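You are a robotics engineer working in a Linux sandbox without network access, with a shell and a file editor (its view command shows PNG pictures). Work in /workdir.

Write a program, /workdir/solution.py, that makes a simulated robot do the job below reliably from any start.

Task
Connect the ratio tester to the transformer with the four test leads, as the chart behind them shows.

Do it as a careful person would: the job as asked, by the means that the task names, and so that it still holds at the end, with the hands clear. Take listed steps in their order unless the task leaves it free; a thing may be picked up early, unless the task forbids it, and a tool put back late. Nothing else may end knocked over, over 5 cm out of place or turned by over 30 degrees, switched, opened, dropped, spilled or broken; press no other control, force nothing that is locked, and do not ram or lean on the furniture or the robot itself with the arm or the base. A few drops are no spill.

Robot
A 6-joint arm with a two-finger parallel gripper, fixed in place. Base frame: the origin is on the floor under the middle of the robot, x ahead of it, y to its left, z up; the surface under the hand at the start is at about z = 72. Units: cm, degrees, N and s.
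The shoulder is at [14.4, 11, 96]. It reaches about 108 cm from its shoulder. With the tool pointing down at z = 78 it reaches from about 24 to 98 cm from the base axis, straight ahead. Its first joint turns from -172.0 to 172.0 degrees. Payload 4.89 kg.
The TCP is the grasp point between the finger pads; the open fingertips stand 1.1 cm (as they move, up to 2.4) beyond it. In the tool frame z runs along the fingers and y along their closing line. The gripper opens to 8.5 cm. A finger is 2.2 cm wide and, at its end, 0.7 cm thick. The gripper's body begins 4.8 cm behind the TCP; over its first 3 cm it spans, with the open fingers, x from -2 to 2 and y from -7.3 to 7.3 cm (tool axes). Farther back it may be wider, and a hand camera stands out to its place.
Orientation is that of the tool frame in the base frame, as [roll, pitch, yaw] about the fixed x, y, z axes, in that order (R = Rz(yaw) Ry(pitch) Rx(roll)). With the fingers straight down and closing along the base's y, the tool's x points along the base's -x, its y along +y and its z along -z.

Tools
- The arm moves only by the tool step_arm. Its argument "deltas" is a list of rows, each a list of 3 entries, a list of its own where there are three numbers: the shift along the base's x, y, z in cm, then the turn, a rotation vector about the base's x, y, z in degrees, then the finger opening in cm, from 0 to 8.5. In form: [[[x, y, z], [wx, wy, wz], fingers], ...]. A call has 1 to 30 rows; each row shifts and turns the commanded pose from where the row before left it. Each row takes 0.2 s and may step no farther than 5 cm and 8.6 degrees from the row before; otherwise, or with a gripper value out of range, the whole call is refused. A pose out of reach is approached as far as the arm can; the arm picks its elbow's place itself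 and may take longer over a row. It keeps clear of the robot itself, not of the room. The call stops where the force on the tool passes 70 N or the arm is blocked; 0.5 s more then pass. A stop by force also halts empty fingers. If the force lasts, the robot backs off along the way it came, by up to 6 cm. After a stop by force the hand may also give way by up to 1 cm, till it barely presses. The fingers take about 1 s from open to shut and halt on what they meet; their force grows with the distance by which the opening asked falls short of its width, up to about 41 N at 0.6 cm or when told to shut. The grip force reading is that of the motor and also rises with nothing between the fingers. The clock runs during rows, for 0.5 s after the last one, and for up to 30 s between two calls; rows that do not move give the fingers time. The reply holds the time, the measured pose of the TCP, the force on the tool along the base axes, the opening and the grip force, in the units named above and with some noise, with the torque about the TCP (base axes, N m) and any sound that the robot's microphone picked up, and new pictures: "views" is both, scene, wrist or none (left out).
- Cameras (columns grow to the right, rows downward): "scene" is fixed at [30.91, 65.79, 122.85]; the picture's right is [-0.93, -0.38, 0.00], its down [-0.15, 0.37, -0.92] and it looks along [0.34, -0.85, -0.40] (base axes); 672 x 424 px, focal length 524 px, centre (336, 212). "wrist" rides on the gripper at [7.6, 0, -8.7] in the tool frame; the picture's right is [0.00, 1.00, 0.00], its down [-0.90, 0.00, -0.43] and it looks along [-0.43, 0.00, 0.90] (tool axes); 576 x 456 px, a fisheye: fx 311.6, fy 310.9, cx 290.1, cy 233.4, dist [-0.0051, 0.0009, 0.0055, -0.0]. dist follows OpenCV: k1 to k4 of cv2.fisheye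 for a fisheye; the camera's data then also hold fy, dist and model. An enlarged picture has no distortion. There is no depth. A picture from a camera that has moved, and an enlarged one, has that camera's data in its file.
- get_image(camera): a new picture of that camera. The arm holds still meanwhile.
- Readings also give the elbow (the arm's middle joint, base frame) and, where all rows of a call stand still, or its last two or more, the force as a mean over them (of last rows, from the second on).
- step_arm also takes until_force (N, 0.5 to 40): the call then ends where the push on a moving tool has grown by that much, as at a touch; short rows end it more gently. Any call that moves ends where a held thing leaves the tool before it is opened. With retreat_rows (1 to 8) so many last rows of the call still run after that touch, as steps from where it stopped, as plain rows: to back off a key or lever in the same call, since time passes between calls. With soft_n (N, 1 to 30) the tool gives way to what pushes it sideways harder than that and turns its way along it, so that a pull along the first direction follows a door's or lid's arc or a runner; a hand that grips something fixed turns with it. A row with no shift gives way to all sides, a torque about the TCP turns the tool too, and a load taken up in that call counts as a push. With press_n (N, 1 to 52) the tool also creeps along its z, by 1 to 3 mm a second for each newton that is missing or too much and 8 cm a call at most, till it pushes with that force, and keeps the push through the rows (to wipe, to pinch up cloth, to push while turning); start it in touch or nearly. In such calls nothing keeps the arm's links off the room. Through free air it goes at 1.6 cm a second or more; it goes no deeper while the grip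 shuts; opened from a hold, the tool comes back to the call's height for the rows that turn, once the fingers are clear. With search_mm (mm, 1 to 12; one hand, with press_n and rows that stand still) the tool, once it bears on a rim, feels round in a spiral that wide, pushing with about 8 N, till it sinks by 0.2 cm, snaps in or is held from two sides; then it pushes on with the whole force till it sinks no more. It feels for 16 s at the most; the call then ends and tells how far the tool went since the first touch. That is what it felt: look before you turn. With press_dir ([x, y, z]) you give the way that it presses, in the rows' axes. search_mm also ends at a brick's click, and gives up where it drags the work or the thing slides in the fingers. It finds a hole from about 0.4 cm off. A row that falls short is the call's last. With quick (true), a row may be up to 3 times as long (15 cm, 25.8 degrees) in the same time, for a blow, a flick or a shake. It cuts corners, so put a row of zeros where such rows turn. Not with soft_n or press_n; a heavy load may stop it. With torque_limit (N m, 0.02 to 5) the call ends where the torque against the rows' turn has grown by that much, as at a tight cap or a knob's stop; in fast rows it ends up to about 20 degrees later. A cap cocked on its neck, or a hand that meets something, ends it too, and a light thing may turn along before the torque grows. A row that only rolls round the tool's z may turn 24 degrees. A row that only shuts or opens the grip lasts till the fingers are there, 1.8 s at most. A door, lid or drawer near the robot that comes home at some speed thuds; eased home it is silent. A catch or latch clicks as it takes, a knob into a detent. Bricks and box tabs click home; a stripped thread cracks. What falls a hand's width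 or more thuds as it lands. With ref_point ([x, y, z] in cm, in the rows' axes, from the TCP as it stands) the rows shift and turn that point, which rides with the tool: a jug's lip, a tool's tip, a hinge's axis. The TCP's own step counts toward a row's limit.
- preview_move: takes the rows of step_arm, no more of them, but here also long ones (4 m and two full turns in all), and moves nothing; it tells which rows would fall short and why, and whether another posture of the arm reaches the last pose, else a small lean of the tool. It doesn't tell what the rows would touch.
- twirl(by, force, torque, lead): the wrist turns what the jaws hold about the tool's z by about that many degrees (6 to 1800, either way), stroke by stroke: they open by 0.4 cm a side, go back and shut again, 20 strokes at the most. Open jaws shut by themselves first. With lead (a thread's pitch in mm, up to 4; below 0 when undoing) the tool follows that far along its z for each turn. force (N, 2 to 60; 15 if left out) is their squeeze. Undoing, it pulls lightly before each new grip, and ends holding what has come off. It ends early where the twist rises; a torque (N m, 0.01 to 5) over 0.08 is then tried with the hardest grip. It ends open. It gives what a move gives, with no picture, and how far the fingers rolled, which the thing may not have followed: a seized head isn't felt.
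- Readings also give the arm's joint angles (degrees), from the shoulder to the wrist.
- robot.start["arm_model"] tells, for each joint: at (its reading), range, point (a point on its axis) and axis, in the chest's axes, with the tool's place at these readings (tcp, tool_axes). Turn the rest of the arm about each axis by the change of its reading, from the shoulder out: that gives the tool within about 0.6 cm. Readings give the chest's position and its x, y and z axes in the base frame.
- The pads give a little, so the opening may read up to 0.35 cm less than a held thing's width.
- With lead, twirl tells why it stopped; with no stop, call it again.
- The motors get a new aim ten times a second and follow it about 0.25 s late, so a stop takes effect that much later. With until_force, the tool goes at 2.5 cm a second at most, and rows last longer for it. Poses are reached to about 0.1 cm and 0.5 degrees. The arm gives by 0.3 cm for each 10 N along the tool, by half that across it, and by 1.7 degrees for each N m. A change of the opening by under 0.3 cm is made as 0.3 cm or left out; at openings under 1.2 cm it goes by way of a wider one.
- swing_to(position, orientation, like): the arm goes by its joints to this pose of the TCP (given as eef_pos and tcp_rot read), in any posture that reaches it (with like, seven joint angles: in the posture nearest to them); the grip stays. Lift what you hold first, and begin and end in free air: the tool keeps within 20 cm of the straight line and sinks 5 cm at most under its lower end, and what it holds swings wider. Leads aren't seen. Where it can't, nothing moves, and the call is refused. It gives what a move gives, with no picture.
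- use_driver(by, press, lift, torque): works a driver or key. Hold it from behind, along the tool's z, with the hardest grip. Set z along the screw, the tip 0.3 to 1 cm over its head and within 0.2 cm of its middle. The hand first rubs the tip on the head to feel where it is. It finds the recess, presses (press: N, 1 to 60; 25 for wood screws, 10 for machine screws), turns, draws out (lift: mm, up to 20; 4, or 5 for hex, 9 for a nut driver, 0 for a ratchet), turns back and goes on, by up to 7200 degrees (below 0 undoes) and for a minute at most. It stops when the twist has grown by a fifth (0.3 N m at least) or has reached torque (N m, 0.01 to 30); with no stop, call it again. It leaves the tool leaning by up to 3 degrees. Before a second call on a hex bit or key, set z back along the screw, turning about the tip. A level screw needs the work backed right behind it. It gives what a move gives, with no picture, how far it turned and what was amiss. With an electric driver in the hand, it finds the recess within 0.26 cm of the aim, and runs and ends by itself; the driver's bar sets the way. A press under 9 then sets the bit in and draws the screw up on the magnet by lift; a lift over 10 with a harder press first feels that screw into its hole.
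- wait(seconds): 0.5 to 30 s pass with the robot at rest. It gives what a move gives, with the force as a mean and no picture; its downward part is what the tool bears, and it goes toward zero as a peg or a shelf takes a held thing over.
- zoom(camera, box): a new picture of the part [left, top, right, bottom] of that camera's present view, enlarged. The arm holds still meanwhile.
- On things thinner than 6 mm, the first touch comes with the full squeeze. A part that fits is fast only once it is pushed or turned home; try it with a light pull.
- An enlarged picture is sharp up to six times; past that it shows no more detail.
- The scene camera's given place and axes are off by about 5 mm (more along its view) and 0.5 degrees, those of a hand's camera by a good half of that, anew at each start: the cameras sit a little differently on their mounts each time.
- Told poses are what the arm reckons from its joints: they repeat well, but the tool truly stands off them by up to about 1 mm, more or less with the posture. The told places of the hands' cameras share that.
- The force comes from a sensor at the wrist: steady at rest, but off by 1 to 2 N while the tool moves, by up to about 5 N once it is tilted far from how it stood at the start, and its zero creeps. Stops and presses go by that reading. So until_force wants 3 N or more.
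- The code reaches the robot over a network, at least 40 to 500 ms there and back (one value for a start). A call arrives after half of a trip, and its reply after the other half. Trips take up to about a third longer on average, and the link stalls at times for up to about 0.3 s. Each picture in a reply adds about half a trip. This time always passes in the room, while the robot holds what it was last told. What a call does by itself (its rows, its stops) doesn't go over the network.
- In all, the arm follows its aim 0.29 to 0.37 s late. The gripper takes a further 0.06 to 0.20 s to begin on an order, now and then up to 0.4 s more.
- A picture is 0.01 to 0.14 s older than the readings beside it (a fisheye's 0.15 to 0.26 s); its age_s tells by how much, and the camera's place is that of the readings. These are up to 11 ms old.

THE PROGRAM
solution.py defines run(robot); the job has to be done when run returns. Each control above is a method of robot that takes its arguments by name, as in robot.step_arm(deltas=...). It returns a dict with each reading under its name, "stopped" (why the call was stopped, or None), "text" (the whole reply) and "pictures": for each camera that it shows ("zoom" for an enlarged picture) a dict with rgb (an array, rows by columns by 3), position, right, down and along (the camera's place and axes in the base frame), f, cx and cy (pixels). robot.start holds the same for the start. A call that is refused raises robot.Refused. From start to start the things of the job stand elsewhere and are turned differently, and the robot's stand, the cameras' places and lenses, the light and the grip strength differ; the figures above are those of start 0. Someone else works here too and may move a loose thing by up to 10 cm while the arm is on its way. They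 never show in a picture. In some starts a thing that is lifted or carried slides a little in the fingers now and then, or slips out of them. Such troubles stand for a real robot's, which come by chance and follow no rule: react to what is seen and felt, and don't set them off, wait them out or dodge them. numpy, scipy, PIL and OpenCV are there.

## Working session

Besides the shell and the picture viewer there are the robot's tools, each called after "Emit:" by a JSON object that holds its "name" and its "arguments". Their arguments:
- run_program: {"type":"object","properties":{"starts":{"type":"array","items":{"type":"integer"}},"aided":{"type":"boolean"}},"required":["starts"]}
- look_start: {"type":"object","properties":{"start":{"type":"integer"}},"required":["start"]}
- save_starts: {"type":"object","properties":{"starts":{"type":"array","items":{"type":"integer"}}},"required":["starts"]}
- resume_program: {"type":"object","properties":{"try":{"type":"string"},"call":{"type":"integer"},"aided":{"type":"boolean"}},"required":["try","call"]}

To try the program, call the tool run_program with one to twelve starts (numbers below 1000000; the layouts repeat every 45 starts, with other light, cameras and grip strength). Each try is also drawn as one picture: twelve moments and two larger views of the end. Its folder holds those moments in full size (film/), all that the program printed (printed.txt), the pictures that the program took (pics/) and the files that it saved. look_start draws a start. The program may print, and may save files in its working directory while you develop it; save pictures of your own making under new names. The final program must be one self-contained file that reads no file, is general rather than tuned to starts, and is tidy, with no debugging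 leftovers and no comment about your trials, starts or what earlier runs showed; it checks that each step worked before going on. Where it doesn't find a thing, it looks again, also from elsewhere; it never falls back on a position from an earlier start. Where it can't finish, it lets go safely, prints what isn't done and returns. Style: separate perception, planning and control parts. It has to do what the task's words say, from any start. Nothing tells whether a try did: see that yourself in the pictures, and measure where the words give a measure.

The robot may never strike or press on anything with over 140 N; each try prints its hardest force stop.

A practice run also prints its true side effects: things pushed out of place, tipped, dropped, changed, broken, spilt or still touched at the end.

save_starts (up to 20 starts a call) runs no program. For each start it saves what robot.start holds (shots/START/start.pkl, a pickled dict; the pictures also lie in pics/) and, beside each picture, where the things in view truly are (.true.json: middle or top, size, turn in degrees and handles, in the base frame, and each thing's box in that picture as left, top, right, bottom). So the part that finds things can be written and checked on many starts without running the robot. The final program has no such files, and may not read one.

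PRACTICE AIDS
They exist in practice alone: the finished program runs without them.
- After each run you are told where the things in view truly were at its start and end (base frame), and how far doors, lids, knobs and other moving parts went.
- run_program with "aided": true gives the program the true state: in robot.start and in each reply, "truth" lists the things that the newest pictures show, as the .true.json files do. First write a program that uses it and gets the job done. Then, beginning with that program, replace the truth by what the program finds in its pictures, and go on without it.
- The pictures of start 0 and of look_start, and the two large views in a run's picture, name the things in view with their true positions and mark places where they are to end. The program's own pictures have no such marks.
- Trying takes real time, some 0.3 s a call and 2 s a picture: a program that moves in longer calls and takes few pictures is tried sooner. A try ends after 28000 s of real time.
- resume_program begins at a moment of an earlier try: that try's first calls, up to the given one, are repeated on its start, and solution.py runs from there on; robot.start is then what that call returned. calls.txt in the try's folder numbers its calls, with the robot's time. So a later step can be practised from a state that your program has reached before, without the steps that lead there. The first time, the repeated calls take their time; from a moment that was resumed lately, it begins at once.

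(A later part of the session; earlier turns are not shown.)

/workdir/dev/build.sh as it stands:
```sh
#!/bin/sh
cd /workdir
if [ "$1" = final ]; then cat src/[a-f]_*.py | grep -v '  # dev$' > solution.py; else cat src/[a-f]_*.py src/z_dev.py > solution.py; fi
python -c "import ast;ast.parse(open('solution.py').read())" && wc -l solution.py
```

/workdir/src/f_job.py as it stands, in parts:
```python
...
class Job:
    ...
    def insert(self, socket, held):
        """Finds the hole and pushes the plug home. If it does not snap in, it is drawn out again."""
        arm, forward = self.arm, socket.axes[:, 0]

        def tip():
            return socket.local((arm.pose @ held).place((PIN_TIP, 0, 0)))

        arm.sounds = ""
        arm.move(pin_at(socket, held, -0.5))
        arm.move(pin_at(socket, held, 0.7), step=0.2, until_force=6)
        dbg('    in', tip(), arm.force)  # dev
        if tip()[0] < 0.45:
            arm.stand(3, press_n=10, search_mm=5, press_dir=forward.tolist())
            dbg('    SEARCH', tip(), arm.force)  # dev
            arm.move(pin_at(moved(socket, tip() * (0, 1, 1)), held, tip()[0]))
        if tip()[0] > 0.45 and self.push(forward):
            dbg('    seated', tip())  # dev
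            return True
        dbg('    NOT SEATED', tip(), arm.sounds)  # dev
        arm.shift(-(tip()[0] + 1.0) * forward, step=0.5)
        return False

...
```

Emit:
{"name": "run_program", "arguments": {"starts": [43,16,18,23,33,29], "aided": true}}

```text
start 43: the program ran to its end; ended at 546 s after 349 calls; force stops 0; side effects: none; picture: runs/015_start43/film.png
truly, at the start (base frame, cm): red test lead middle [57.2, 1.9, 72.2]; red plug middle [68.1, 9.0, 72.6], turned -57.0 degrees; black test lead middle [49.2, -15.7, 72.2]; black plug middle [59.5, -9.1, 72.6], turned -85.0 degrees; black plug middle [60.5, -20.3, 72.6], turned -85.0 degrees; yellow test lead middle [51.9, -44.5, 72.3]; yellow plug middle [62.5, -38.3, 72.6], turned -87.0 degrees; yellow plug middle [62.9, -49.5, 72.6], turned -86.0 degrees; blue test lead middle [47.2, -54.2, 72.3]; blue plug middle [59.5, -54.0, 72.7], turned -116.0 degrees; blue plug middle [54.4, -63.9, 72.6], turned -118.0 degrees
truly, at the end (base frame, cm): red test lead middle [58.3, -23.5, 75.3]; red plug middle [67.2, -45.6, 77.5], turned -90.0 degrees; red plug middle [67.2, -9.0, 77.5], turned -90.0 degrees; black test lead middle [57.6, -29.5, 73.7]; black plug middle [67.2, -37.0, 77.5], turned -90.0 degrees; black plug middle [67.2, -14.0, 77.5], turned -90.0 degrees; yellow test lead middle [58.2, -37.8, 73.7]; yellow plug middle [67.2, -19.0, 77.5], turned -90.0 degrees; yellow plug middle [67.2, -55.7, 77.5], turned -91.0 degrees; blue test lead middle [57.1, -34.0, 74.4]; blue plug middle [67.2, -51.4, 77.5], turned -90.0 degrees; blue plug middle [67.2, -24.0, 77.5], turned -90.0 degrees
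All four leads are connected.
events: STEP 10, -> park 1,   PULL 1

start 16: the program ran to its end; ended at 566 s after 343 calls; force stops 0; side effects: none; picture: runs/015_start16/film.png
truly, at the start (base frame, cm): red test lead middle [46.5, 1.1, 72.2]; red plug middle [52.5, 11.8, 72.6], turned -56.0 degrees; red plug middle [58.7, 2.5, 72.6], turned -56.0 degrees; black test lead middle [39.3, -16.9, 72.3]; black plug middle [50.0, -10.9, 72.6], turned -87.0 degrees; black plug middle [50.4, -22.1, 72.7], turned -88.0 degrees; yellow test lead middle [43.6, -30.6, 72.2]; yellow plug middle [54.7, -25.6, 72.6], turned -94.0 degrees; yellow plug middle [54.0, -36.8, 72.6], turned -93.0 degrees; blue test lead middle [36.9, -54.9, 72.2]; blue plug middle [48.9, -52.5, 72.6], turned -106.0 degrees; blue plug middle [45.8, -63.3, 72.6], turned -106.0 degrees
truly, at the end (base frame, cm): red test lead middle [47.3, -24.1, 75.3]; red plug middle [57.2, -40.6, 77.5], turned -90.0 degrees; red plug middle [57.2, -4.0, 77.5], turned -90.0 degrees; black test lead middle [47.5, -20.2, 73.7]; black plug middle [57.2, -9.0, 77.5], turned -90.0 degrees; black plug middle [57.2, -32.0, 77.5], turned -90.0 degrees; yellow test lead middle [48.6, -32.8, 74.0]; yellow plug middle [57.2, -14.0, 77.5], turned -90.0 degrees; yellow plug middle [57.2, -50.7, 77.5], turned -90.0 degrees; blue test lead middle [46.4, -30.6, 74.7]; blue plug middle [57.2, -46.4, 77.5], turned -90.0 degrees; blue plug middle [57.2, -19.0, 77.5], turned -90.0 degrees
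All four leads are connected.
events: STEP 9,   PULL 1, SEARCH 2

start 18: the program ran to its end; ended at 594 s after 357 calls; force stops 0; side effects: none; picture: runs/015_start18/film.png
truly, at the start (base frame, cm): red test lead middle [56.9, 17.6, 72.2]; red plug middle [67.3, 24.0, 72.6], turned -86.0 degrees; red plug middle [68.1, 12.8, 72.6], turned -86.0 degrees; black test lead middle [45.7, -9.1, 72.2]; black plug middle [56.0, -2.2, 72.6], turned -81.0 degrees; black plug middle [56.4, -13.3, 72.6], turned -86.0 degrees; yellow test lead middle [48.8, -24.9, 72.2]; yellow plug middle [59.6, -19.2, 72.6], turned -87.0 degrees; yellow plug middle [59.5, -30.4, 72.6], turned -90.0 degrees; blue test lead middle [48.5, -42.9, 72.2]; blue plug middle [59.5, -37.7, 72.6], turned -92.0 degrees; blue plug middle [59.1, -48.9, 72.6], turned -92.0 degrees
truly, at the end (base frame, cm): red test lead middle [57.4, -14.1, 74.9]; red plug middle [67.2, -30.6, 77.5], turned -90.0 degrees; red plug middle [67.2, 6.0, 77.5], turned -90.0 degrees; black test lead middle [57.0, -10.6, 73.7]; black plug middle [67.2, 1.0, 77.5], turned -90.0 degrees; black plug middle [67.1, -22.0, 77.5], turned -90.0 degrees; yellow test lead middle [58.6, -22.9, 74.1]; yellow plug middle [67.2, -4.0, 77.5], turned -90.0 degrees; yellow plug middle [67.2, -40.7, 77.5], turned -90.0 degrees; blue test lead middle [56.6, -20.9, 74.8]; blue plug middle [67.2, -36.4, 77.5], turned -90.0 degrees; blue plug middle [67.2, -9.0, 77.5], turned -90.0 degrees
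All four leads are connected.
events: STEP 10, -> park 1,   PULL 1, SEARCH 1

start 23: the program ran to its end; ended at 587 s after 359 calls; force stops 0; side effects: none; picture: runs/015_start23/film.png
truly, at the start (base frame, cm): red test lead middle [60.4, 11.7, 72.2]; red plug middle [67.4, 21.8, 72.6], turned -62.0 degrees; red plug middle [72.7, 11.9, 72.6], turned -62.0 degrees; black test lead middle [49.5, -13.4, 72.2]; black plug middle [61.6, -11.4, 72.6], turned -108.0 degrees; black plug middle [58.2, -22.1, 72.6], turned -108.0 degrees; yellow test lead middle [50.0, -37.4, 72.2]; yellow plug middle [59.5, -29.9, 72.6], turned -80.0 degrees; yellow plug middle [61.5, -40.9, 72.6], turned -80.0 degrees; blue test lead middle [46.7, -53.2, 72.2]; blue plug middle [56.5, -47.9, 72.6], turned -83.0 degrees; blue plug middle [58.2, -57.3, 72.6], turned -88.0 degrees
truly, at the end (base frame, cm): red test lead middle [57.3, -19.3, 74.9]; red plug middle [67.2, -35.6, 77.5], turned -90.0 degrees; red plug middle [67.2, 1.0, 77.5], turned -90.0 degrees; black test lead middle [56.9, -15.9, 73.7]; black plug middle [67.2, -4.0, 77.5], turned -90.0 degrees; black plug middle [67.1, -27.0, 77.5], turned -90.0 degrees; yellow test lead middle [58.6, -27.5, 74.9]; yellow plug middle [67.2, -9.0, 77.5], turned -90.0 degrees; yellow plug middle [67.2, -45.7, 77.5], turned -90.0 degrees; blue test lead middle [56.3, -23.9, 74.2]; blue plug middle [67.2, -41.4, 77.5], turned -90.0 degrees; blue plug middle [67.2, -14.0, 77.5], turned -90.0 degrees
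All four leads are connected.
events: STEP 10, -> park 1,   PULL 1, SEARCH 1

start 33: the program ran to its end; ended at 611 s after 378 calls; force stops 0; side effects: none; picture: runs/015_start33/film.png
truly, at the start (base frame, cm): red test lead middle [67.0, 10.1, 72.2]; red plug middle [77.6, 16.3, 72.6], turned -87.0 degrees; red plug middle [78.2, 5.1, 72.6], turned -87.0 degrees; black test lead middle [56.3, -15.1, 72.2]; black plug middle [68.6, -15.8, 72.6], turned -120.0 degrees; black plug middle [62.9, -25.5, 72.6], turned -120.0 degrees; yellow test lead middle [53.4, -38.5, 72.3]; yellow plug middle [61.2, -33.3, 72.7], turned -65.0 degrees; yellow plug middle [64.8, -44.2, 72.6], turned -67.0 degrees; blue test lead middle [43.1, -44.0, 71.3]; blue plug middle [55.0, -41.3, 72.7], turned -106.0 degrees; blue plug middle [52.1, -52.2, 72.7], turned -105.0 degrees
truly, at the end (base frame, cm): red test lead middle [62.2, -24.2, 74.7]; red plug middle [72.2, -40.6, 77.5], turned -90.0 degrees; red plug middle [72.2, -4.0, 77.5], turned -90.0 degrees; black test lead middle [62.2, -20.5, 73.7]; black plug middle [72.2, -9.0, 77.5], turned -90.0 degrees; black plug middle [72.2, -32.0, 77.5], turned -90.0 degrees; yellow test lead middle [63.9, -31.3, 75.0]; yellow plug middle [72.2, -14.0, 77.5], turned -90.0 degrees; yellow plug middle [72.2, -50.7, 77.5], turned -90.0 degrees; blue test lead middle [61.1, -30.8, 74.7]; blue plug middle [72.2, -46.4, 77.5], turned -90.0 degrees; blue plug middle [72.2, -19.0, 77.5], turned -90.0 degrees
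All four leads are connected.
events: STEP 11, -> park 2,   PULL 1, SEARCH 1

start 29: the program ran to its end; ended at 675 s after 361 calls; force stops 0; side effects: none; picture: runs/015_start29/film.png
truly, at the start (base frame, cm): red test lead middle [69.6, 27.1, 72.2]; red plug middle [81.8, 27.0, 72.6], turned -118.0 degrees; red plug middle [76.7, 17.1, 72.6], turned -118.0 degrees; black test lead middle [55.8, 0.4, 72.2]; black plug middle [64.8, 8.6, 72.6], turned -75.0 degrees; black plug middle [67.8, -2.2, 72.6], turned -75.0 degrees; yellow test lead middle [51.6, -30.6, 72.2]; yellow plug middle [61.4, -23.3, 72.6], turned -81.0 degrees; yellow plug middle [63.3, -34.3, 72.6], turned -81.0 degrees; blue test lead middle [47.5, -42.0, 72.3]; blue plug middle [58.8, -37.7, 72.7], turned -98.0 degrees; blue plug middle [57.8, -49.1, 72.6], turned -96.0 degrees
truly, at the end (base frame, cm): red test lead middle [62.5, -14.0, 74.8]; red plug middle [72.2, -30.6, 77.5], turned -90.0 degrees; red plug middle [72.2, 6.0, 77.5], turned -90.0 degrees; black test lead middle [63.0, -14.7, 73.8]; black plug middle [72.2, -22.0, 77.5], turned -90.0 degrees; black plug middle [72.2, 1.0, 77.5], turned -90.0 degrees; yellow test lead middle [63.1, -22.6, 73.9]; yellow plug middle [72.2, -4.0, 77.5], turned -90.0 degrees; yellow plug middle [72.2, -40.7, 77.5], turned -90.0 degrees; blue test lead middle [60.8, -20.4, 76.6]; blue plug middle [72.2, -36.4, 77.5], turned -90.0 degrees; blue plug middle [72.2, -9.0, 77.5], turned -90.0 degrees
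All four leads are connected.
events: STEP 10, -> park 1,   PULL 1
```

```bash
cd /workdir && ls runs/015_start29 runs/015_start29/film; cat runs/015_start29/printed.txt; for s in 43 16 18 23 33 29; do echo == $s; grep -B3 -A3 -h "SEARCH" runs/015_start$s/notes.txt | grep -v "^--\|seated\|grasp"; grep -h -A2 "free\|  PULL" runs/015_start$s/notes.txt | cut -c1-170| grep -v "^--"; done
```

```text
runs/015_start29:
calls.txt
film
film.png
log.pkl
notes.txt
pics
printed.txt
solution.py

runs/015_start29/film:
00_0s.png
01_24s.png
02_47s.png
03_89s.png
04_115s.png
05_146s.png
06_188s.png
07_233s.png
08_306s.png
09_425s.png
10_563s.png
11_675s.png
All four leads are connected.
events: STEP 10, -> park 1,   PULL 1
== 43
[37] STEP red [5.52 8.41] 31 -> free
[45]   PULL [-4.86  2.27 74.55] [-0.01  0.03  0.19] 0.16 [-0.4 -0.1  1. ] [-11.18   5.93   1.5 ]
[46]    pulled [ 0.03 -0.07 -1.17] 0.16 [ 0.5 -0.4  1.5]
[54] seen yellow(-6,-41|4)0.99 black(-8,-11|5)0.98 red(-4,10|12)0.98 black(-9,-0|6)0.98 yellow(-6,-29|2)0.98 red(-1,18|32)0.98 blue(-9,-45|-27)0.96 blue(-14,-55|-30)0.94
== 16
[241]     held fit 1.0 [-0.26  0.09  2.29] 17.78 err [ 0.04  0.09  0.02 -0.38]
[241]     hole 0.97 [-0.    0.02  0.  ] True
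[243]     in [ 0.42 -0.01  0.02] [-0.1  0.8  0.1]
[244]     SEARCH [ 0.86 -0.   -0.03] [-0.5 -0.7  0.5]
[250]     push 5 [-19.4  -0.6   1.7] snap
[263] seen red(-6,16|26)0.98 blue(-13,-59|-17)0.97
[276]     held fit 1.0 [-0.17  0.11  2.22] 19.87 err [-0.03  0.1   0.01 -0.09]
[276]     hole 0.98 [-0.    0.04  0.  ] True
[278]     in [0.43 0.01 0.01] [1.7 0.7 0.4]
[279]     SEARCH [ 0.86  0.01 -0.01] [-0.9 -0.8  0.4]
[285]     push 5 [-23.    1.7   4.2] snap
[292] seen blue(-13,-59|-17)0.97
[37] STEP red [0.05 6.28] 33 -> free
[45]   PULL [-7.02e+00  6.00e-02  7.44e+01] [0.   0.04 0.21] 0.24 [0.4 0.6 0.1] [-6.56  6.27  1.5 ]
[46]    pulled [-0.06 -0.02 -1.08] 0.24 [0.5 1.  3.8]
[57] seen yellow(-5,-33|-2)0.99 red(-5,9|11)0.99 black(-9,-7|3)0.99 yellow(-4,-22|-3)0.99 black(-8,-18|3)0.98 blue(-10,-48|-17)0.98 red(-6,16|27)0.98 blue(-13,-59|-16)0.9
== 18
[290]     held fit 1.0 [-0.15  0.11  2.32] 20.5 err [-0.07  0.22 -0.09  0.14]
[290]     hole 0.97 [-0.    0.04 -0.02] True
[292]     in [ 0.42  0.01 -0.  ] [ 0.2  0.6 -0.5]
[293]     SEARCH [0.88 0.03 0.02] [ 0.2 -0.9 -1.2]
[299]     push 5 [-22.9   0.6   2.6] snap
[306] seen blue(-10,-55|-3)0.95
[37] STEP red [-0.45  6.69] 3 -> free
[45]   PULL [-5.58  6.25 74.32] [0.   0.04 0.2 ] 0.31 [ 0.2 -0.4  0.2] [-3.54  0.53  1.5 ]
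[46]    pulled [ 0.02  0.   -1.16] 0.31 [ 0.5 -0.1  0.3]
[54] seen black(-13,-8|10)0.98 black(-12,-19|3)0.98 yellow(-9,-36|-1)0.98 red(-1,18|6)0.98 yellow(-9,-25|3)0.97 red(-4,8|10)0.97 blue(-9,-44|-3)0.95 blue(-10,-55|-1)0.92 
== 23
[320]     held fit 1.0 [-0.17  0.02  2.29] 18.63 err [-0.04  0.08 -0.07  0.26]
[320]     hole 0.98 [ 0.   -0.    0.03] True
[322]     in [ 0.42  0.02 -0.01] [-0.4 -0.4  0. ]
[323]     SEARCH [0.83 0.03 0.01] [-0.1  0.3 -0.3]
[329]     push 5 [-24.    0.3   5.6] snap
[332] seen 
[37] STEP red [ 4.01 10.75] 27 -> free
[45]   PULL [-5.63  3.66 74.45] [-0.    0.06  0.2 ] 0.17 [-0.3 -0.1  0.4] [-10.35   6.79   1.5 ]
[46]    pulled [-0.04 -0.08 -1.12] 0.17 [-0.2 -0.3  0.8]
[57] seen red(-1,21|19)0.99 red(-4,12|-0)0.99 black(-11,-23|-18)0.99 yellow(-9,-31|12)0.98 yellow(-7,-42|11)0.98 black(-7,-12|-19)0.98 blue(-10,-58|1)0.96 blue(-12,-49|7)
== 33
[276]     held fit 1.0 [-0.24 -0.02  2.36] 20.5 err [ 0.07 -0.01 -0.08  0.12]
[276]     hole 0.97 [ 0.    0.02 -0.06] True
[278]     in [ 0.45 -0.03  0.02] [ 0.1 -0.7  0. ]
[279]     SEARCH [ 0.9  -0.01 -0.02] [-1.7 -0.2 -1.6]
[285]     push 5 [-20.    1.4   1.4] snap
[298] seen red(4,20|3)0.98 blue(-6,-51|-1)0.97
[37] STEP red [4.58 9.1 ] 2 -> free
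[45]   PULL [-4.75  7.25 74.38] [-0.03 -0.01  0.19] 0.24 [ 0.  -0.9  1.2] [-8.87  1.89  1.5 ]
[46]    pulled [ 0.02 -0.01 -1.13] 0.24 [-0.6 -0.4  0.7]
[54] seen yellow(-9,-40|23)0.99 black(-5,-12|-30)0.99 red(4,20|4)0.98 black(-11,-21|-32)0.98 blue(-22,-48|-15)0.97 red(-4,10|-8)0.97 blue(-19,-37|-15)0.96 yellow(-12,-29|
== 29
[94] STEP blue [ -5.38 -51.35] -21 -> free
[102]   PULL [-13.95 -45.46  74.46] [ 0.04 -0.05  0.15] 0.22 [-0.1 -0.3  0.7] [-5.47 -5.76  1.5 ]
[103]    pulled [ 0.01  0.1  -1.05] 0.22 [2.9 1.3 1.5]
[114] seen red(3,11|-27)0.99 yellow(-12,-30|32)0.99 black(-6,-8|15)0.98 black(-9,3|16)0.97 blue(-16,-56|18)0.96 blue(-10,-53|-17)0.95 red(8,21|-26)0.95
```

View /workdir/runs/015_start29/film.png

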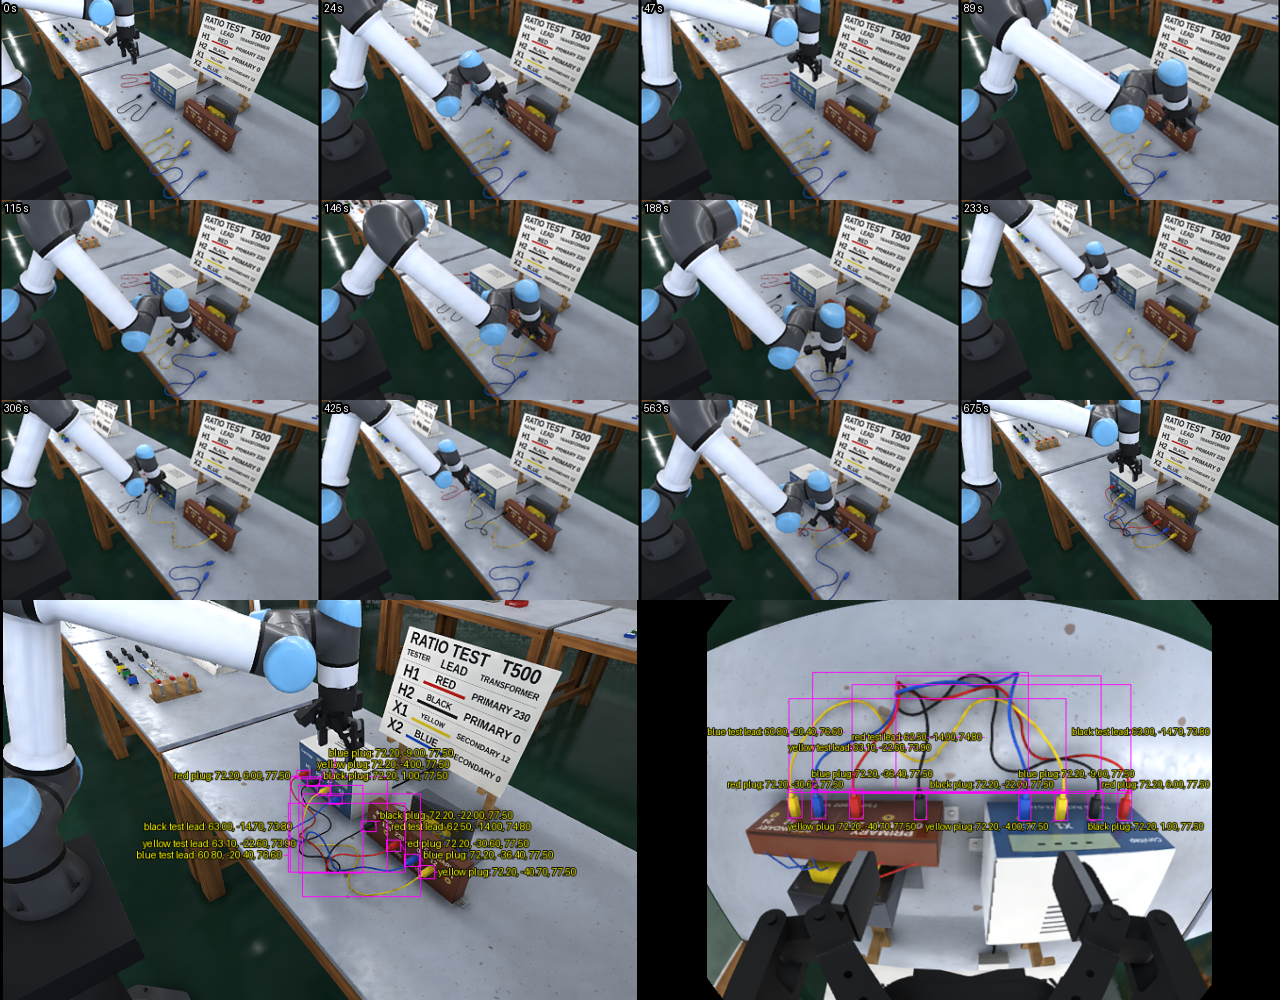

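```bash
cd /workdir && sed -i 's/if tip()\[0\] < 0.45:/if tip()[0] < 0.35:/; s/if tip()\[0\] > 0.45 and/if tip()[0] >= 0.35 and/' src/f_job.py && grep -n "0.35" src/f_job.py && dev/build.sh
```

```text
289:        if tip()[0] < 0.35:
293:        if tip()[0] >= 0.35 and self.push(forward):
1279 solution.py
```

Emit:
{"name": "run_program", "arguments": {"starts": [4,9,57,76,40,42,10,6,25,34]}}

```text
start 4: the program ran to its end; ended at 485 s after 330 calls; force stops 0; side effects: none; picture: runs/016_start4/film.png
truly, at the start (base frame, cm): red test lead middle [44.6, 8.3, 72.3]; red plug middle [52.9, 17.3, 72.6], turned -69.0 degrees; red plug middle [56.9, 6.8, 72.6], turned -66.0 degrees; black test lead middle [43.2, 0.7, 72.3]; black plug middle [55.6, 1.7, 72.7], turned -116.0 degrees; black plug middle [51.0, -8.6, 72.6], turned -111.0 degrees; yellow test lead middle [40.4, -17.3, 72.2]; yellow plug middle [52.4, -14.9, 72.6], turned -106.0 degrees; yellow plug middle [49.2, -25.7, 72.6], turned -106.0 degrees; blue test lead middle [43.7, -37.4, 72.3]; blue plug middle [55.5, -30.5, 72.6], turned -119.0 degrees; blue plug middle [50.4, -39.8, 72.7], turned -114.0 degrees
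truly, at the end (base frame, cm): red test lead middle [52.5, -9.6, 75.3]; red plug middle [62.2, -25.6, 77.5], turned -90.0 degrees; red plug middle [62.2, 11.0, 77.5], turned -90.0 degrees; black test lead middle [52.1, -5.6, 73.8]; black plug middle [62.2, 6.0, 77.5], turned -90.0 degrees; black plug middle [62.2, -17.0, 77.5], turned -90.0 degrees; yellow test lead middle [53.5, -18.2, 74.1]; yellow plug middle [62.2, 1.0, 77.5], turned -90.0 degrees; yellow plug middle [62.2, -35.7, 77.5], turned -90.0 degrees; blue test lead middle [49.6, -15.6, 74.8]; blue plug middle [62.2, -31.4, 77.5], turned -90.0 degrees; blue plug middle [62.2, -4.0, 77.5], turned -90.0 degrees
All four leads are connected.
events: STEP 9, -> park 1, SEARCH 1

start 9: the program ran to its end; ended at 574 s after 334 calls; force stops 0; side effects: none; picture: runs/016_start9/film.png
truly, at the start (base frame, cm): red test lead middle [53.0, 3.6, 72.2]; red plug middle [64.9, 6.3, 72.6], turned -104.0 degrees; red plug middle [62.2, -4.5, 72.6], turned -104.0 degrees; black test lead middle [55.5, -23.8, 72.5]; black plug middle [62.6, -14.1, 72.7], turned -65.0 degrees; black plug middle [68.0, -24.3, 72.6], turned -66.0 degrees; yellow test lead middle [55.6, -24.8, 72.3]; yellow plug middle [66.2, -18.8, 72.6], turned -87.0 degrees; yellow plug middle [66.6, -30.1, 72.6], turned -86.0 degrees; blue test lead middle [57.8, -65.2, 72.2]; blue plug middle [65.3, -55.5, 72.6], turned -65.0 degrees; blue plug middle [70.0, -65.7, 72.6], turned -65.0 degrees
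truly, at the end (base frame, cm): red test lead middle [62.9, -24.6, 74.2]; red plug middle [72.2, -40.6, 77.5], turned -90.0 degrees; red plug middle [72.2, -4.0, 77.5], turned -90.0 degrees; black test lead middle [62.0, -20.2, 73.9]; black plug middle [72.2, -9.0, 77.5], turned -90.0 degrees; black plug middle [72.1, -32.0, 77.5], turned -90.0 degrees; yellow test lead middle [62.7, -29.5, 73.8]; yellow plug middle [72.2, -14.0, 77.5], turned -90.0 degrees; yellow plug middle [72.2, -50.7, 77.5], turned -91.0 degrees; blue test lead middle [62.7, -30.8, 74.8]; blue plug middle [72.2, -46.4, 77.5], turned -90.0 degrees; blue plug middle [72.2, -19.0, 77.5], turned -90.0 degrees
All four leads are connected.
events: STEP 10,   PULL 2, COMB 1

start 57: the program ran to its end; ended at 527 s after 309 calls; force stops 0; side effects: none; picture: runs/016_start57/film.png
truly, at the start (base frame, cm): red test lead middle [53.2, -10.8, 72.2]; red plug middle [62.6, -3.0, 72.6], turned -77.0 degrees; red plug middle [65.1, -13.9, 72.6], turned -77.0 degrees; black test lead middle [53.9, -26.8, 72.4]; black plug middle [67.0, -18.8, 72.6], turned -78.0 degrees; black plug middle [69.4, -29.8, 72.6], turned -78.0 degrees; yellow test lead middle [49.9, -34.4, 72.2]; yellow plug middle [60.3, -28.0, 72.6], turned -85.0 degrees; yellow plug middle [61.2, -39.1, 72.6], turned -85.0 degrees; blue test lead middle [57.0, -63.6, 72.2]; blue plug middle [67.5, -57.5, 72.6], turned -87.0 degrees; blue plug middle [68.1, -68.7, 72.6], turned -87.0 degrees
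truly, at the end (base frame, cm): red test lead middle [61.8, -29.0, 74.4]; red plug middle [72.2, -45.6, 77.5], turned -90.0 degrees; red plug middle [72.2, -9.0, 77.5], turned -90.0 degrees; black test lead middle [58.6, -28.0, 74.1]; black plug middle [72.2, -14.0, 77.5], turned -90.0 degrees; black plug middle [72.2, -37.0, 77.5], turned -90.0 degrees; yellow test lead middle [62.9, -37.1, 73.9]; yellow plug middle [72.2, -19.0, 77.5], turned -90.0 degrees; yellow plug middle [72.2, -55.7, 77.5], turned -91.0 degrees; blue test lead middle [61.9, -36.2, 76.4]; blue plug middle [72.2, -51.4, 77.5], turned -90.0 degrees; blue plug middle [72.2, -24.0, 77.5], turned -90.0 degrees
All four leads are connected.
events: STEP 8

start 76: the program ran to its end; ended at 585 s after 357 calls; force stops 0; side effects: none; picture: runs/016_start76/film.png
truly, at the start (base frame, cm): red test lead middle [42.6, -15.8, 72.3]; red plug middle [53.5, -10.2, 72.6], turned -89.0 degrees; red plug middle [53.5, -21.5, 72.6], turned -92.0 degrees; black test lead middle [39.8, -24.2, 72.3]; black plug middle [50.1, -17.4, 72.7], turned -86.0 degrees; black plug middle [50.9, -28.6, 72.6], turned -86.0 degrees; yellow test lead middle [41.1, -39.8, 72.3]; yellow plug middle [53.1, -37.0, 72.6], turned -104.0 degrees; yellow plug middle [50.2, -47.9, 72.6], turned -100.0 degrees; blue test lead middle [38.6, -43.0, 72.3]; blue plug middle [50.9, -43.0, 72.7], turned -115.0 degrees; blue plug middle [45.6, -53.0, 72.6], turned -118.0 degrees
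truly, at the end (base frame, cm): red test lead middle [48.1, -27.0, 74.2]; red plug middle [57.2, -9.0, 77.5], turned -90.0 degrees; red plug middle [57.2, -45.6, 77.5], turned -91.0 degrees; black test lead middle [47.7, -24.5, 73.7]; black plug middle [57.2, -14.0, 77.5], turned -90.0 degrees; black plug middle [57.2, -37.0, 77.5], turned -91.0 degrees; yellow test lead middle [49.7, -34.6, 75.7]; yellow plug middle [57.2, -19.0, 77.5], turned -89.0 degrees; yellow plug middle [57.2, -55.7, 77.5], turned -91.0 degrees; blue test lead middle [48.3, -41.3, 75.0]; blue plug middle [57.2, -24.0, 77.5], turned -90.0 degrees; blue plug middle [57.2, -51.4, 77.5], turned -90.0 degrees
All four leads are connected.
events: STEP 12, -> park 3,   PULL 1, CARRY 1

start 40: the program ran to its end; ended at 507 s after 296 calls; force stops 0; side effects: none; picture: runs/016_start40/film.png
truly, at the start (base frame, cm): red test lead middle [47.2, 15.5, 72.2]; red plug middle [59.3, 13.7, 72.6], turned -125.0 degrees; red plug middle [52.9, 4.6, 72.6], turned -125.0 degrees; black test lead middle [41.9, -17.0, 72.4]; black plug middle [51.5, -9.7, 72.7], turned -81.0 degrees; black plug middle [53.7, -20.7, 72.6], turned -79.0 degrees; yellow test lead middle [41.7, -17.2, 72.3]; yellow plug middle [53.9, -14.0, 72.6], turned -101.0 degrees; yellow plug middle [50.6, -24.4, 72.7], turned -101.0 degrees; blue test lead middle [46.8, -43.1, 72.2]; blue plug middle [58.6, -40.0, 72.6], turned -103.0 degrees; blue plug middle [56.1, -50.9, 72.6], turned -103.0 degrees
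truly, at the end (base frame, cm): red test lead middle [52.1, -18.9, 75.1]; red plug middle [62.2, -35.6, 77.5], turned -90.0 degrees; red plug middle [62.2, 1.0, 77.5], turned -90.0 degrees; black test lead middle [51.8, -16.5, 74.2]; black plug middle [62.2, -4.0, 77.5], turned -90.0 degrees; black plug middle [62.2, -27.0, 77.5], turned -90.0 degrees; yellow test lead middle [53.8, -27.2, 73.8]; yellow plug middle [62.2, -9.0, 77.5], turned -90.0 degrees; yellow plug middle [62.2, -45.7, 77.5], turned -90.0 degrees; blue test lead middle [51.5, -25.8, 74.9]; blue plug middle [62.2, -41.4, 77.5], turned -90.0 degrees; blue plug middle [62.2, -14.0, 77.5], turned -90.0 degrees
All four leads are connected.
events: STEP 8, SEARCH 1

start 42: the program ran to its end; ended at 648 s after 337 calls; force stops 0; side effects: none; picture: runs/016_start42/film.png
truly, at the start (base frame, cm): red test lead middle [53.3, 0.2, 72.3]; red plug middle [62.5, 8.4, 72.6], turned -75.0 degrees; red plug middle [65.4, -2.6, 72.7], turned -73.0 degrees; black test lead middle [57.3, -4.2, 72.4]; black plug middle [68.0, 1.4, 72.6], turned -93.0 degrees; black plug middle [68.2, -9.7, 72.6], turned -91.0 degrees; yellow test lead middle [55.6, -20.3, 72.2]; yellow plug middle [67.7, -20.2, 72.6], turned -119.0 degrees; yellow plug middle [62.6, -30.2, 72.6], turned -117.0 degrees; blue test lead middle [57.7, -33.3, 72.3]; blue plug middle [68.5, -26.0, 72.6], turned -89.0 degrees; blue plug middle [68.6, -37.2, 72.6], turned -89.0 degrees
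truly, at the end (base frame, cm): red test lead middle [62.0, -6.9, 74.4]; red plug middle [72.2, 11.0, 77.5], turned -90.0 degrees; red plug middle [72.2, -25.6, 77.5], turned -90.0 degrees; black test lead middle [61.5, -5.6, 73.7]; black plug middle [72.2, 6.0, 77.5], turned -90.0 degrees; black plug middle [72.2, -17.0, 77.5], turned -90.0 degrees; yellow test lead middle [62.8, -17.3, 74.7]; yellow plug middle [72.2, 1.0, 77.5], turned -90.0 degrees; yellow plug middle [72.2, -35.7, 77.5], turned -91.0 degrees; blue test lead middle [62.1, -16.4, 76.0]; blue plug middle [72.2, -31.4, 77.5], turned -90.0 degrees; blue plug middle [72.2, -4.0, 77.5], turned -90.0 degrees
All four leads are connected.
events: STEP 11, -> park 2,   PULL 1

start 10: the program ran to its end; ended at 506 s after 337 calls; force stops 0; side effects: none; picture: runs/016_start10/film.png
truly, at the start (base frame, cm): red test lead middle [56.4, -1.5, 72.2]; red plug middle [67.2, 4.3, 72.6], turned -89.0 degrees; red plug middle [67.5, -6.9, 72.6], turned -89.0 degrees; black test lead middle [55.9, -19.8, 72.2]; black plug middle [67.4, -15.4, 72.6], turned -96.0 degrees; black plug middle [66.2, -26.5, 72.6], turned -96.0 degrees; yellow test lead middle [53.8, -46.2, 72.2]; yellow plug middle [62.1, -37.2, 72.6], turned -70.0 degrees; yellow plug middle [66.0, -47.7, 72.6], turned -70.0 degrees; blue test lead middle [53.2, -46.1, 72.2]; blue plug middle [65.0, -42.8, 72.6], turned -102.0 degrees; blue plug middle [62.6, -53.8, 72.6], turned -102.0 degrees
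truly, at the end (base frame, cm): red test lead middle [62.1, -25.9, 75.9]; red plug middle [72.2, -45.6, 77.5], turned -90.0 degrees; red plug middle [72.2, -9.0, 77.5], turned -90.0 degrees; black test lead middle [62.8, -22.6, 73.8]; black plug middle [72.2, -14.0, 77.5], turned -90.0 degrees; black plug middle [72.2, -37.0, 77.5], turned -91.0 degrees; yellow test lead middle [63.6, -35.4, 75.2]; yellow plug middle [72.2, -19.0, 77.5], turned -90.0 degrees; yellow plug middle [72.2, -55.7, 77.5], turned -90.0 degrees; blue test lead middle [62.1, -40.7, 74.4]; blue plug middle [72.2, -24.0, 77.5], turned -90.0 degrees; blue plug middle [72.2, -51.4, 77.5], turned -90.0 degrees
All four leads are connected.
events: STEP 9, -> park 1, SEARCH 1

start 6: the program ran to its end; ended at 581 s after 314 calls; force stops 0; side effects: none; picture: runs/016_start6/film.png
truly, at the start (base frame, cm): red test lead middle [56.1, 9.3, 72.2]; red plug middle [63.9, 18.7, 72.6], turned -67.0 degrees; red plug middle [68.4, 8.4, 72.6], turned -67.0 degrees; black test lead middle [51.5, -10.7, 72.2]; black plug middle [59.2, -1.1, 72.6], turned -66.0 degrees; black plug middle [63.7, -11.4, 72.6], turned -66.0 degrees; yellow test lead middle [55.1, -33.0, 72.3]; yellow plug middle [63.3, -23.5, 72.6], turned -69.0 degrees; yellow plug middle [67.1, -34.2, 72.6], turned -64.0 degrees; blue test lead middle [53.4, -41.6, 72.3]; blue plug middle [65.7, -40.5, 72.7], turned -112.0 degrees; blue plug middle [61.4, -51.0, 72.6], turned -113.0 degrees
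truly, at the end (base frame, cm): red test lead middle [61.9, -14.1, 74.9]; red plug middle [72.2, -30.6, 77.5], turned -90.0 degrees; red plug middle [72.2, 6.0, 77.5], turned -90.0 degrees; black test lead middle [62.0, -10.7, 73.7]; black plug middle [72.2, 1.0, 77.5], turned -90.0 degrees; black plug middle [72.2, -22.0, 77.5], turned -90.0 degrees; yellow test lead middle [64.6, -20.8, 75.2]; yellow plug middle [72.2, -40.7, 77.5], turned -91.0 degrees; yellow plug middle [72.2, -4.0, 77.5], turned -90.0 degrees; blue test lead middle [62.0, -19.2, 74.0]; blue plug middle [72.2, -36.4, 77.5], turned -90.0 degrees; blue plug middle [72.2, -9.0, 77.5], turned -90.0 degrees
All four leads are connected.
events: STEP 9, -> park 1

start 25: the program ran to its end; ended at 502 s after 296 calls; force stops 0; side effects: none; picture: runs/016_start25/film.png
truly, at the start (base frame, cm): red test lead middle [35.7, 0.0, 72.3]; red plug middle [44.9, 8.1, 72.6], turned -76.0 degrees; red plug middle [47.6, -2.8, 72.7], turned -76.0 degrees; black test lead middle [40.0, -12.8, 72.3]; black plug middle [52.1, -10.8, 72.6], turned -105.0 degrees; black plug middle [48.7, -21.4, 72.6], turned -108.0 degrees; yellow test lead middle [39.6, -24.5, 72.2]; yellow plug middle [49.3, -17.1, 72.6], turned -80.0 degrees; yellow plug middle [51.2, -28.1, 72.6], turned -80.0 degrees; blue test lead middle [34.1, -49.2, 72.2]; blue plug middle [45.6, -45.1, 72.6], turned -98.0 degrees; blue plug middle [44.1, -56.2, 72.6], turned -98.0 degrees
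truly, at the end (base frame, cm): red test lead middle [46.9, -19.3, 75.1]; red plug middle [57.2, -35.6, 77.5], turned -90.0 degrees; red plug middle [57.2, 1.0, 77.5], turned -90.0 degrees; black test lead middle [46.9, -15.6, 73.7]; black plug middle [57.2, -4.0, 77.5], turned -90.0 degrees; black plug middle [57.2, -27.0, 77.5], turned -90.0 degrees; yellow test lead middle [48.5, -27.4, 74.0]; yellow plug middle [57.2, -9.0, 77.5], turned -90.0 degrees; yellow plug middle [57.2, -45.7, 77.5], turned -91.0 degrees; blue test lead middle [46.2, -26.0, 74.8]; blue plug middle [57.2, -41.4, 77.5], turned -90.0 degrees; blue plug middle [57.2, -14.0, 77.5], turned -90.0 degrees
All four leads are connected.
events: STEP 8

start 34: the program ran to its end; ended at 527 s after 315 calls; force stops 0; side effects: none; picture: runs/016_start34/film.png
truly, at the start (base frame, cm): red test lead middle [54.9, 10.7, 72.2]; red plug middle [67.1, 9.7, 72.6], turned -122.0 degrees; red plug middle [61.2, 0.2, 72.6], turned -122.0 degrees; black test lead middle [56.6, -11.9, 72.2]; black plug middle [68.5, -8.9, 72.6], turned -103.0 degrees; black plug middle [66.0, -19.8, 72.6], turned -103.0 degrees; yellow test lead middle [56.0, -32.1, 72.2]; yellow plug middle [67.6, -28.5, 72.6], turned -100.0 degrees; yellow plug middle [65.7, -39.5, 72.6], turned -100.0 degrees; blue test lead middle [55.9, -49.7, 72.2]; blue plug middle [67.7, -46.5, 72.6], turned -102.0 degrees; blue plug middle [65.3, -57.4, 72.6], turned -102.0 degrees
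truly, at the end (base frame, cm): red test lead middle [62.4, -24.5, 74.9]; red plug middle [72.2, -40.6, 77.5], turned -90.0 degrees; red plug middle [72.2, -4.0, 77.5], turned -90.0 degrees; black test lead middle [62.0, -20.7, 73.7]; black plug middle [72.2, -9.0, 77.5], turned -90.0 degrees; black plug middle [72.2, -32.0, 77.5], turned -90.0 degrees; yellow test lead middle [64.4, -31.9, 73.9]; yellow plug middle [72.2, -14.0, 77.5], turned -89.0 degrees; yellow plug middle [72.2, -50.7, 77.5], turned -91.0 degrees; blue test lead middle [63.0, -32.8, 74.8]; blue plug middle [72.2, -46.4, 77.5], turned -90.0 degrees; blue plug middle [72.2, -19.0, 77.5], turned -90.0 degrees
All four leads are connected.
events: STEP 8
```

```bash
cd /workdir && for s in 4 40 10; do echo == $s; grep -B3 -A2 -h "SEARCH" runs/016_start$s/notes.txt | grep -v "^--\|grasp"; done; echo == 9; grep -v "held fit\|hole\| in \|push\|seated\|gap fit" runs/016_start9/notes.txt | cut -c1-200 | head -40; echo == 76;  grep -v "held fit\|hole\| in \|push\|seated\|gap fit\|pregrasp" runs/016_start76/notes.txt | cut -c1-220
```

```text
== 4
[203]     held fit 1.0 [-0.2   0.03  2.22] 20.08 err -
[203]     hole 0.97 [0.   0.02 0.02] True
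[205]     in [ 0.15 -0.09 -0.02] [-1.3 -0.8 -0.3]
[206]     SEARCH [1.28 0.02 0.  ] [-0.7 -1.7 -0.3]
[210]     push 3 [-21.9   0.4   1.8] snap
[211]     seated [ 1.41 -0.02 -0.01]
== 40
[112]     held fit 1.0 [-0.24  0.07  2.28] 19.73 err -
[112]     hole 0.97 [0.   0.03 0.03] True
[114]     in [ 0.18  0.02 -0.09] [-0.1 -0.3 -0.3]
[115]     SEARCH [ 1.35 -0.03 -0.02] [-1.9 -0.4 -0.4]
[119]     push 3 [-21.8   1.    4.9] snap
[120]     seated [ 1.5  -0.02 -0.05]
== 10
[204]     held fit 1.0 [-0.17  0.11  2.22] 20.42 err -
[204]     hole 0.97 [-0.    0.04  0.01] True
[206]     in [ 0.16 -0.02 -0.  ] [ 0.7 -0.1  0.4]
[207]     SEARCH [0.88 0.02 0.05] [ 0.6  0.7 -0.2]
[213]     push 5 [-19.9   4.    2.8] snap
[214]     seated [ 1.4 -0.  -0. ]
== 9
[27] site 73.41 -4.02 71.94 [ 0.06  0.21  0.52  0.    0.   -0.  ]
[34] seen red(-12,-0|-14)0.99 black(-6,-20|25)0.99 yellow(-7,-26|3)0.98 red(-9,10|-15)0.98 yellow(-7,-15|3)0.97 blue(-4,-62|24)0.97 black(-11,-10|27)0.97 blue(-9,-52|25)0.95
[34] STEP red [-11.58  -0.41] -14 -> H1
[37]   inspect 0.96 err - clear 9.42 beside 0.0 
[41]   pregrasp 1.0 [0.04 0.02 0.01] err - 
[44]   grasp -0.01 1.29 44.6
[68] seen black(-6,-20|23)0.99 yellow(-7,-15|3)0.98 red(-9,10|-14)0.98 yellow(-7,-26|4)0.98 black(-11,-10|25)0.97 blue(-4,-62|25)0.97 blue(-8,-52|25)0.96
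[68] STEP black [-11.09 -10.29] 25 -> H2
[71]   inspect 0.94 err - clear 8.67 beside 0.0 
[75]   pregrasp 0.97 [ 0.08  0.04 -0.05] err - 
[78]   grasp 0.0 1.29 45.1
[102] seen yellow(-7,-15|3)0.98 black(-6,-20|25)0.98 yellow(-7,-26|6)0.98 red(-9,10|-14)0.98 blue(-4,-62|24)0.97 blue(-8,-52|25)0.96 black(-15,-22|17)0.59
[102] STEP yellow [ -7.47 -14.86] 3 -> X1
[105]   inspect 0.97 err - clear 5.56 beside 0.0 
[109]   pregrasp 1.0 [0.06 0.03 0.01] err - 
[112]   grasp -0.02 1.29 44.8
[133] seen red(-9,10|-15)0.98 yellow(-7,-26|6)0.98 black(-6,-20|25)0.98 blue(-4,-62|25)0.97 blue(-8,-52|25)0.96
[133] STEP yellow [ -7.15 -26.1 ] 6 -> SECONDARY 12
[136]   inspect 0.97 err - clear 5.69 beside 0.0 
[140]   pregrasp 1.0 [0.09 0.03 0.01] err - 
[143]   grasp -0.07 1.29 45.0
[164] seen black(-4,-20|51)0.99 red(-9,10|-13)0.98 blue(-4,-62|24)0.97 blue(-8,-52|26)0.95
[164] STEP black [ -4.47 -20.38] 51 -> free
[172]   PULL [ -7.58 -24.5   74.34] [-0.03  0.02  0.59] 0.0 [0.  0.2 0.5] [-5.46  3.96  1.5 ]
[180] seen black(-4,-21|51)0.99 red(-9,10|-15)0.97 blue(-4,-62|25)0.97 blue(-8,-52|25)0.96
[180] STEP black [ -4.22 -20.55] 51 -> free
[188]   PULL [-10.79 -29.39  74.34] [ 0.02 -0.02  0.22] 0.3 [ 0.  -0.5  0.5] [-7.96  8.8   1.5 ]
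[189]    pulled [ 4.24 -4.86 -0.15] 0.3 [ 2.  -4.2  0.7]
[197] seen black(-4,-21|18)0.99 red(-9,10|-15)0.97 blue(-4,-62|24)0.97 blue(-8,-52|26)0.95
[197] STEP blue [ -8.46 -51.72] 26 -> SECONDARY 0
[200]   inspect 0.95 err - clear 5.63 beside 0.0 
[204]   pregrasp 1.0 [0.09 0.01 0.01] err - 
[207]   grasp -0.01 1.33 45.1
[227] seen black(-4,-21|17)0.98 red(-9,10|-15)0.98 blue(-4,-62|6)0.96
[227] STEP red [-8.81 10.45] -15 -> PRIMARY 230
[230]   inspect 0.97 err - clear 8.03 beside 0.0 
[234]   pregrasp 1.0 [0.02 0.02 0.  ] err - 
[237]   grasp 0.01 1.33 44.7
[255] seen black(-4,-21|19)0.99 blue(-4,-62|7)0.96
[255] STEP blue [ -3.67 -61.63] 7 -> X2
== 76
[27] site 58.52 -8.9 72.06 [ 0.12  0.08 -0.07  0.    0.    0.  ]
[34] seen red(-5,-12|-1)0.99 yellow(-6,-28|-14)0.99 yellow(-8,-39|-11)0.99 red(-5,-1|2)0.99 black(-8,-20|6)0.98 blue(-13,-44|-29)0.97 black(-9,-8|3)0.96 blue(-8,-34|-25)0.96 yellow(-20,-23|-165)0.56
[34] STEP black [-8.52 -8.44] 3 -> H2
[37]   inspect 0.92 err - clear 6.8 beside 0.0 
[44]   grasp -0.01 1.29 33.6
[65] seen red(-5,-13|-1)1.00 red(-5,-1|2)0.99 yellow(-8,-39|-10)0.99 black(-8,-20|4)0.99 blue(-13,-44|-29)0.97 yellow(-6,-28|-14)0.97 blue(-8,-34|-27)0.94 black(-17,-22|1)0.56 black(-22,-22|-172)0.55
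[65] STEP blue [-13.02 -44.  ] -29 -> SECONDARY 0
[68]   inspect 0.97 err - clear 10.55 beside 0.0 
[75]   grasp -0.12 1.29 33.6
[96] seen red(-5,-12|-1)0.99 yellow(-8,-39|-10)0.99 yellow(-5,-28|-13)0.99 red(-5,-1|2)0.99 black(-8,-20|5)0.97 blue(-8,-34|-25)0.95
[96] STEP red [-5.18 -1.25] 2 -> H1
[99]   inspect 0.99 err - clear 1.16 beside 0.0 
[106]   grasp 0.01 1.29 34.2
[127] seen red(-5,-12|-0)0.99 yellow(-8,-39|-9)0.99 black(-8,-20|4)0.99 yellow(-6,-28|-14)0.97 blue(-8,-34|-27)0.95 black(-22,-22|179)0.57 blue(-12,-32|-50)0.56
[127] STEP yellow [ -5.52 -28.  ] -14 -> park
[130]   inspect 0.97 err - clear 3.92 beside 0.0 
[137]   grasp -0.01 1.29 34.3
[138]   put down [ -5.5  -24.01] [-1.22 -3.58  8.26] 0.0
[143] seen red(-5,-12|-1)0.99 yellow(-8,-39|-10)0.99 yellow(-5,-29|-23)0.98 blue(-8,-34|-28)0.95 black(-8,-20|4)0.95
[143] STEP yellow [ -5.37 -28.72] -23 -> park
[146]   inspect 0.98 err - clear 3.66 beside 0.0 
[153]   grasp 0.01 1.29 34.3
[155]   put down [ -5.5  -24.01] [-0.03 -0.03  0.1 ] 1.29
[160] seen yellow(-8,-39|-10)0.99 red(-5,-12|-1)0.99 yellow(-5,-24|-0)0.99 black(-8,-20|4)0.96 blue(-8,-34|-28)0.96
[160] STEP black [ -7.73 -19.6 ] 4 -> PRIMARY 0
[163]   inspect 0.93 err - clear 6.1 beside 0.0 
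[170]   grasp -0.02 1.29 34.2
[188] seen red(-5,-12|-1)0.99 yellow(-8,-39|-10)0.99 yellow(-5,-24|-0)0.98 blue(-8,-34|-28)0.96
[188] STEP yellow [ -8.43 -38.99] -10 -> SECONDARY 12
[191]   inspect 0.99 err - clear 4.73 beside 0.0 
[198]   grasp -0.05 1.33 34.1
[217] seen yellow(-5,-24|0)0.98 red(-5,-12|-1)0.97 blue(-8,-34|-28)0.97
[217] STEP blue [ -7.59 -33.87] -28 -> park
[220]   inspect 0.97 err - clear 1.72 beside 0.0 
[227]   grasp 0.02 1.29 33.9
[229]   put down [ -5.5  -32.26] [ 0.02 -0.05 -0.02] 1.29
[234] seen red(-5,-12|0)0.99 yellow(-5,-24|19)0.98 blue(-5,-32|-5)0.95
[234] STEP yellow [ -5.37 -24.23] 19 -> free
[242]   PULL [-10.24 -25.65  74.46] [ 0.06 -0.07  0.13] 0.3 [-0.1  1.   0.4] [-3.72  1.45  1.5 ]
[243]    pulled [ 0.    0.04 -1.14] 0.3 [0.  0.5 1. ]
[248] seen red(-5,-12|-1)0.99 yellow(-9,-23|30)0.98 blue(-5,-32|-4)0.94
[248] STEP red [ -5.15 -12.49] -1 -> PRIMARY 230
[251]   inspect 0.98 err - clear 2.04 beside 0.0 
[258]   grasp 0.06 1.29 34.1
[276] seen yellow(-9,-23|36)0.99 blue(-5,-32|-2)0.97
[276] STEP yellow [ -8.92 -22.81] 36 -> X1
[279]   inspect 0.96 err - clear 2.5 beside 1.09 
[287]   grasp 0.25 1.33 33.9
[305] seen blue(-5,-32|-5)0.95
[305] STEP blue [ -5.34 -32.21] -5 -> X2
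[308]   inspect 0.95 err - clear 1.21 beside 0.0 
[315]   grasp 0.06 1.29 33.9
[330] seen 
[355] seen 
```

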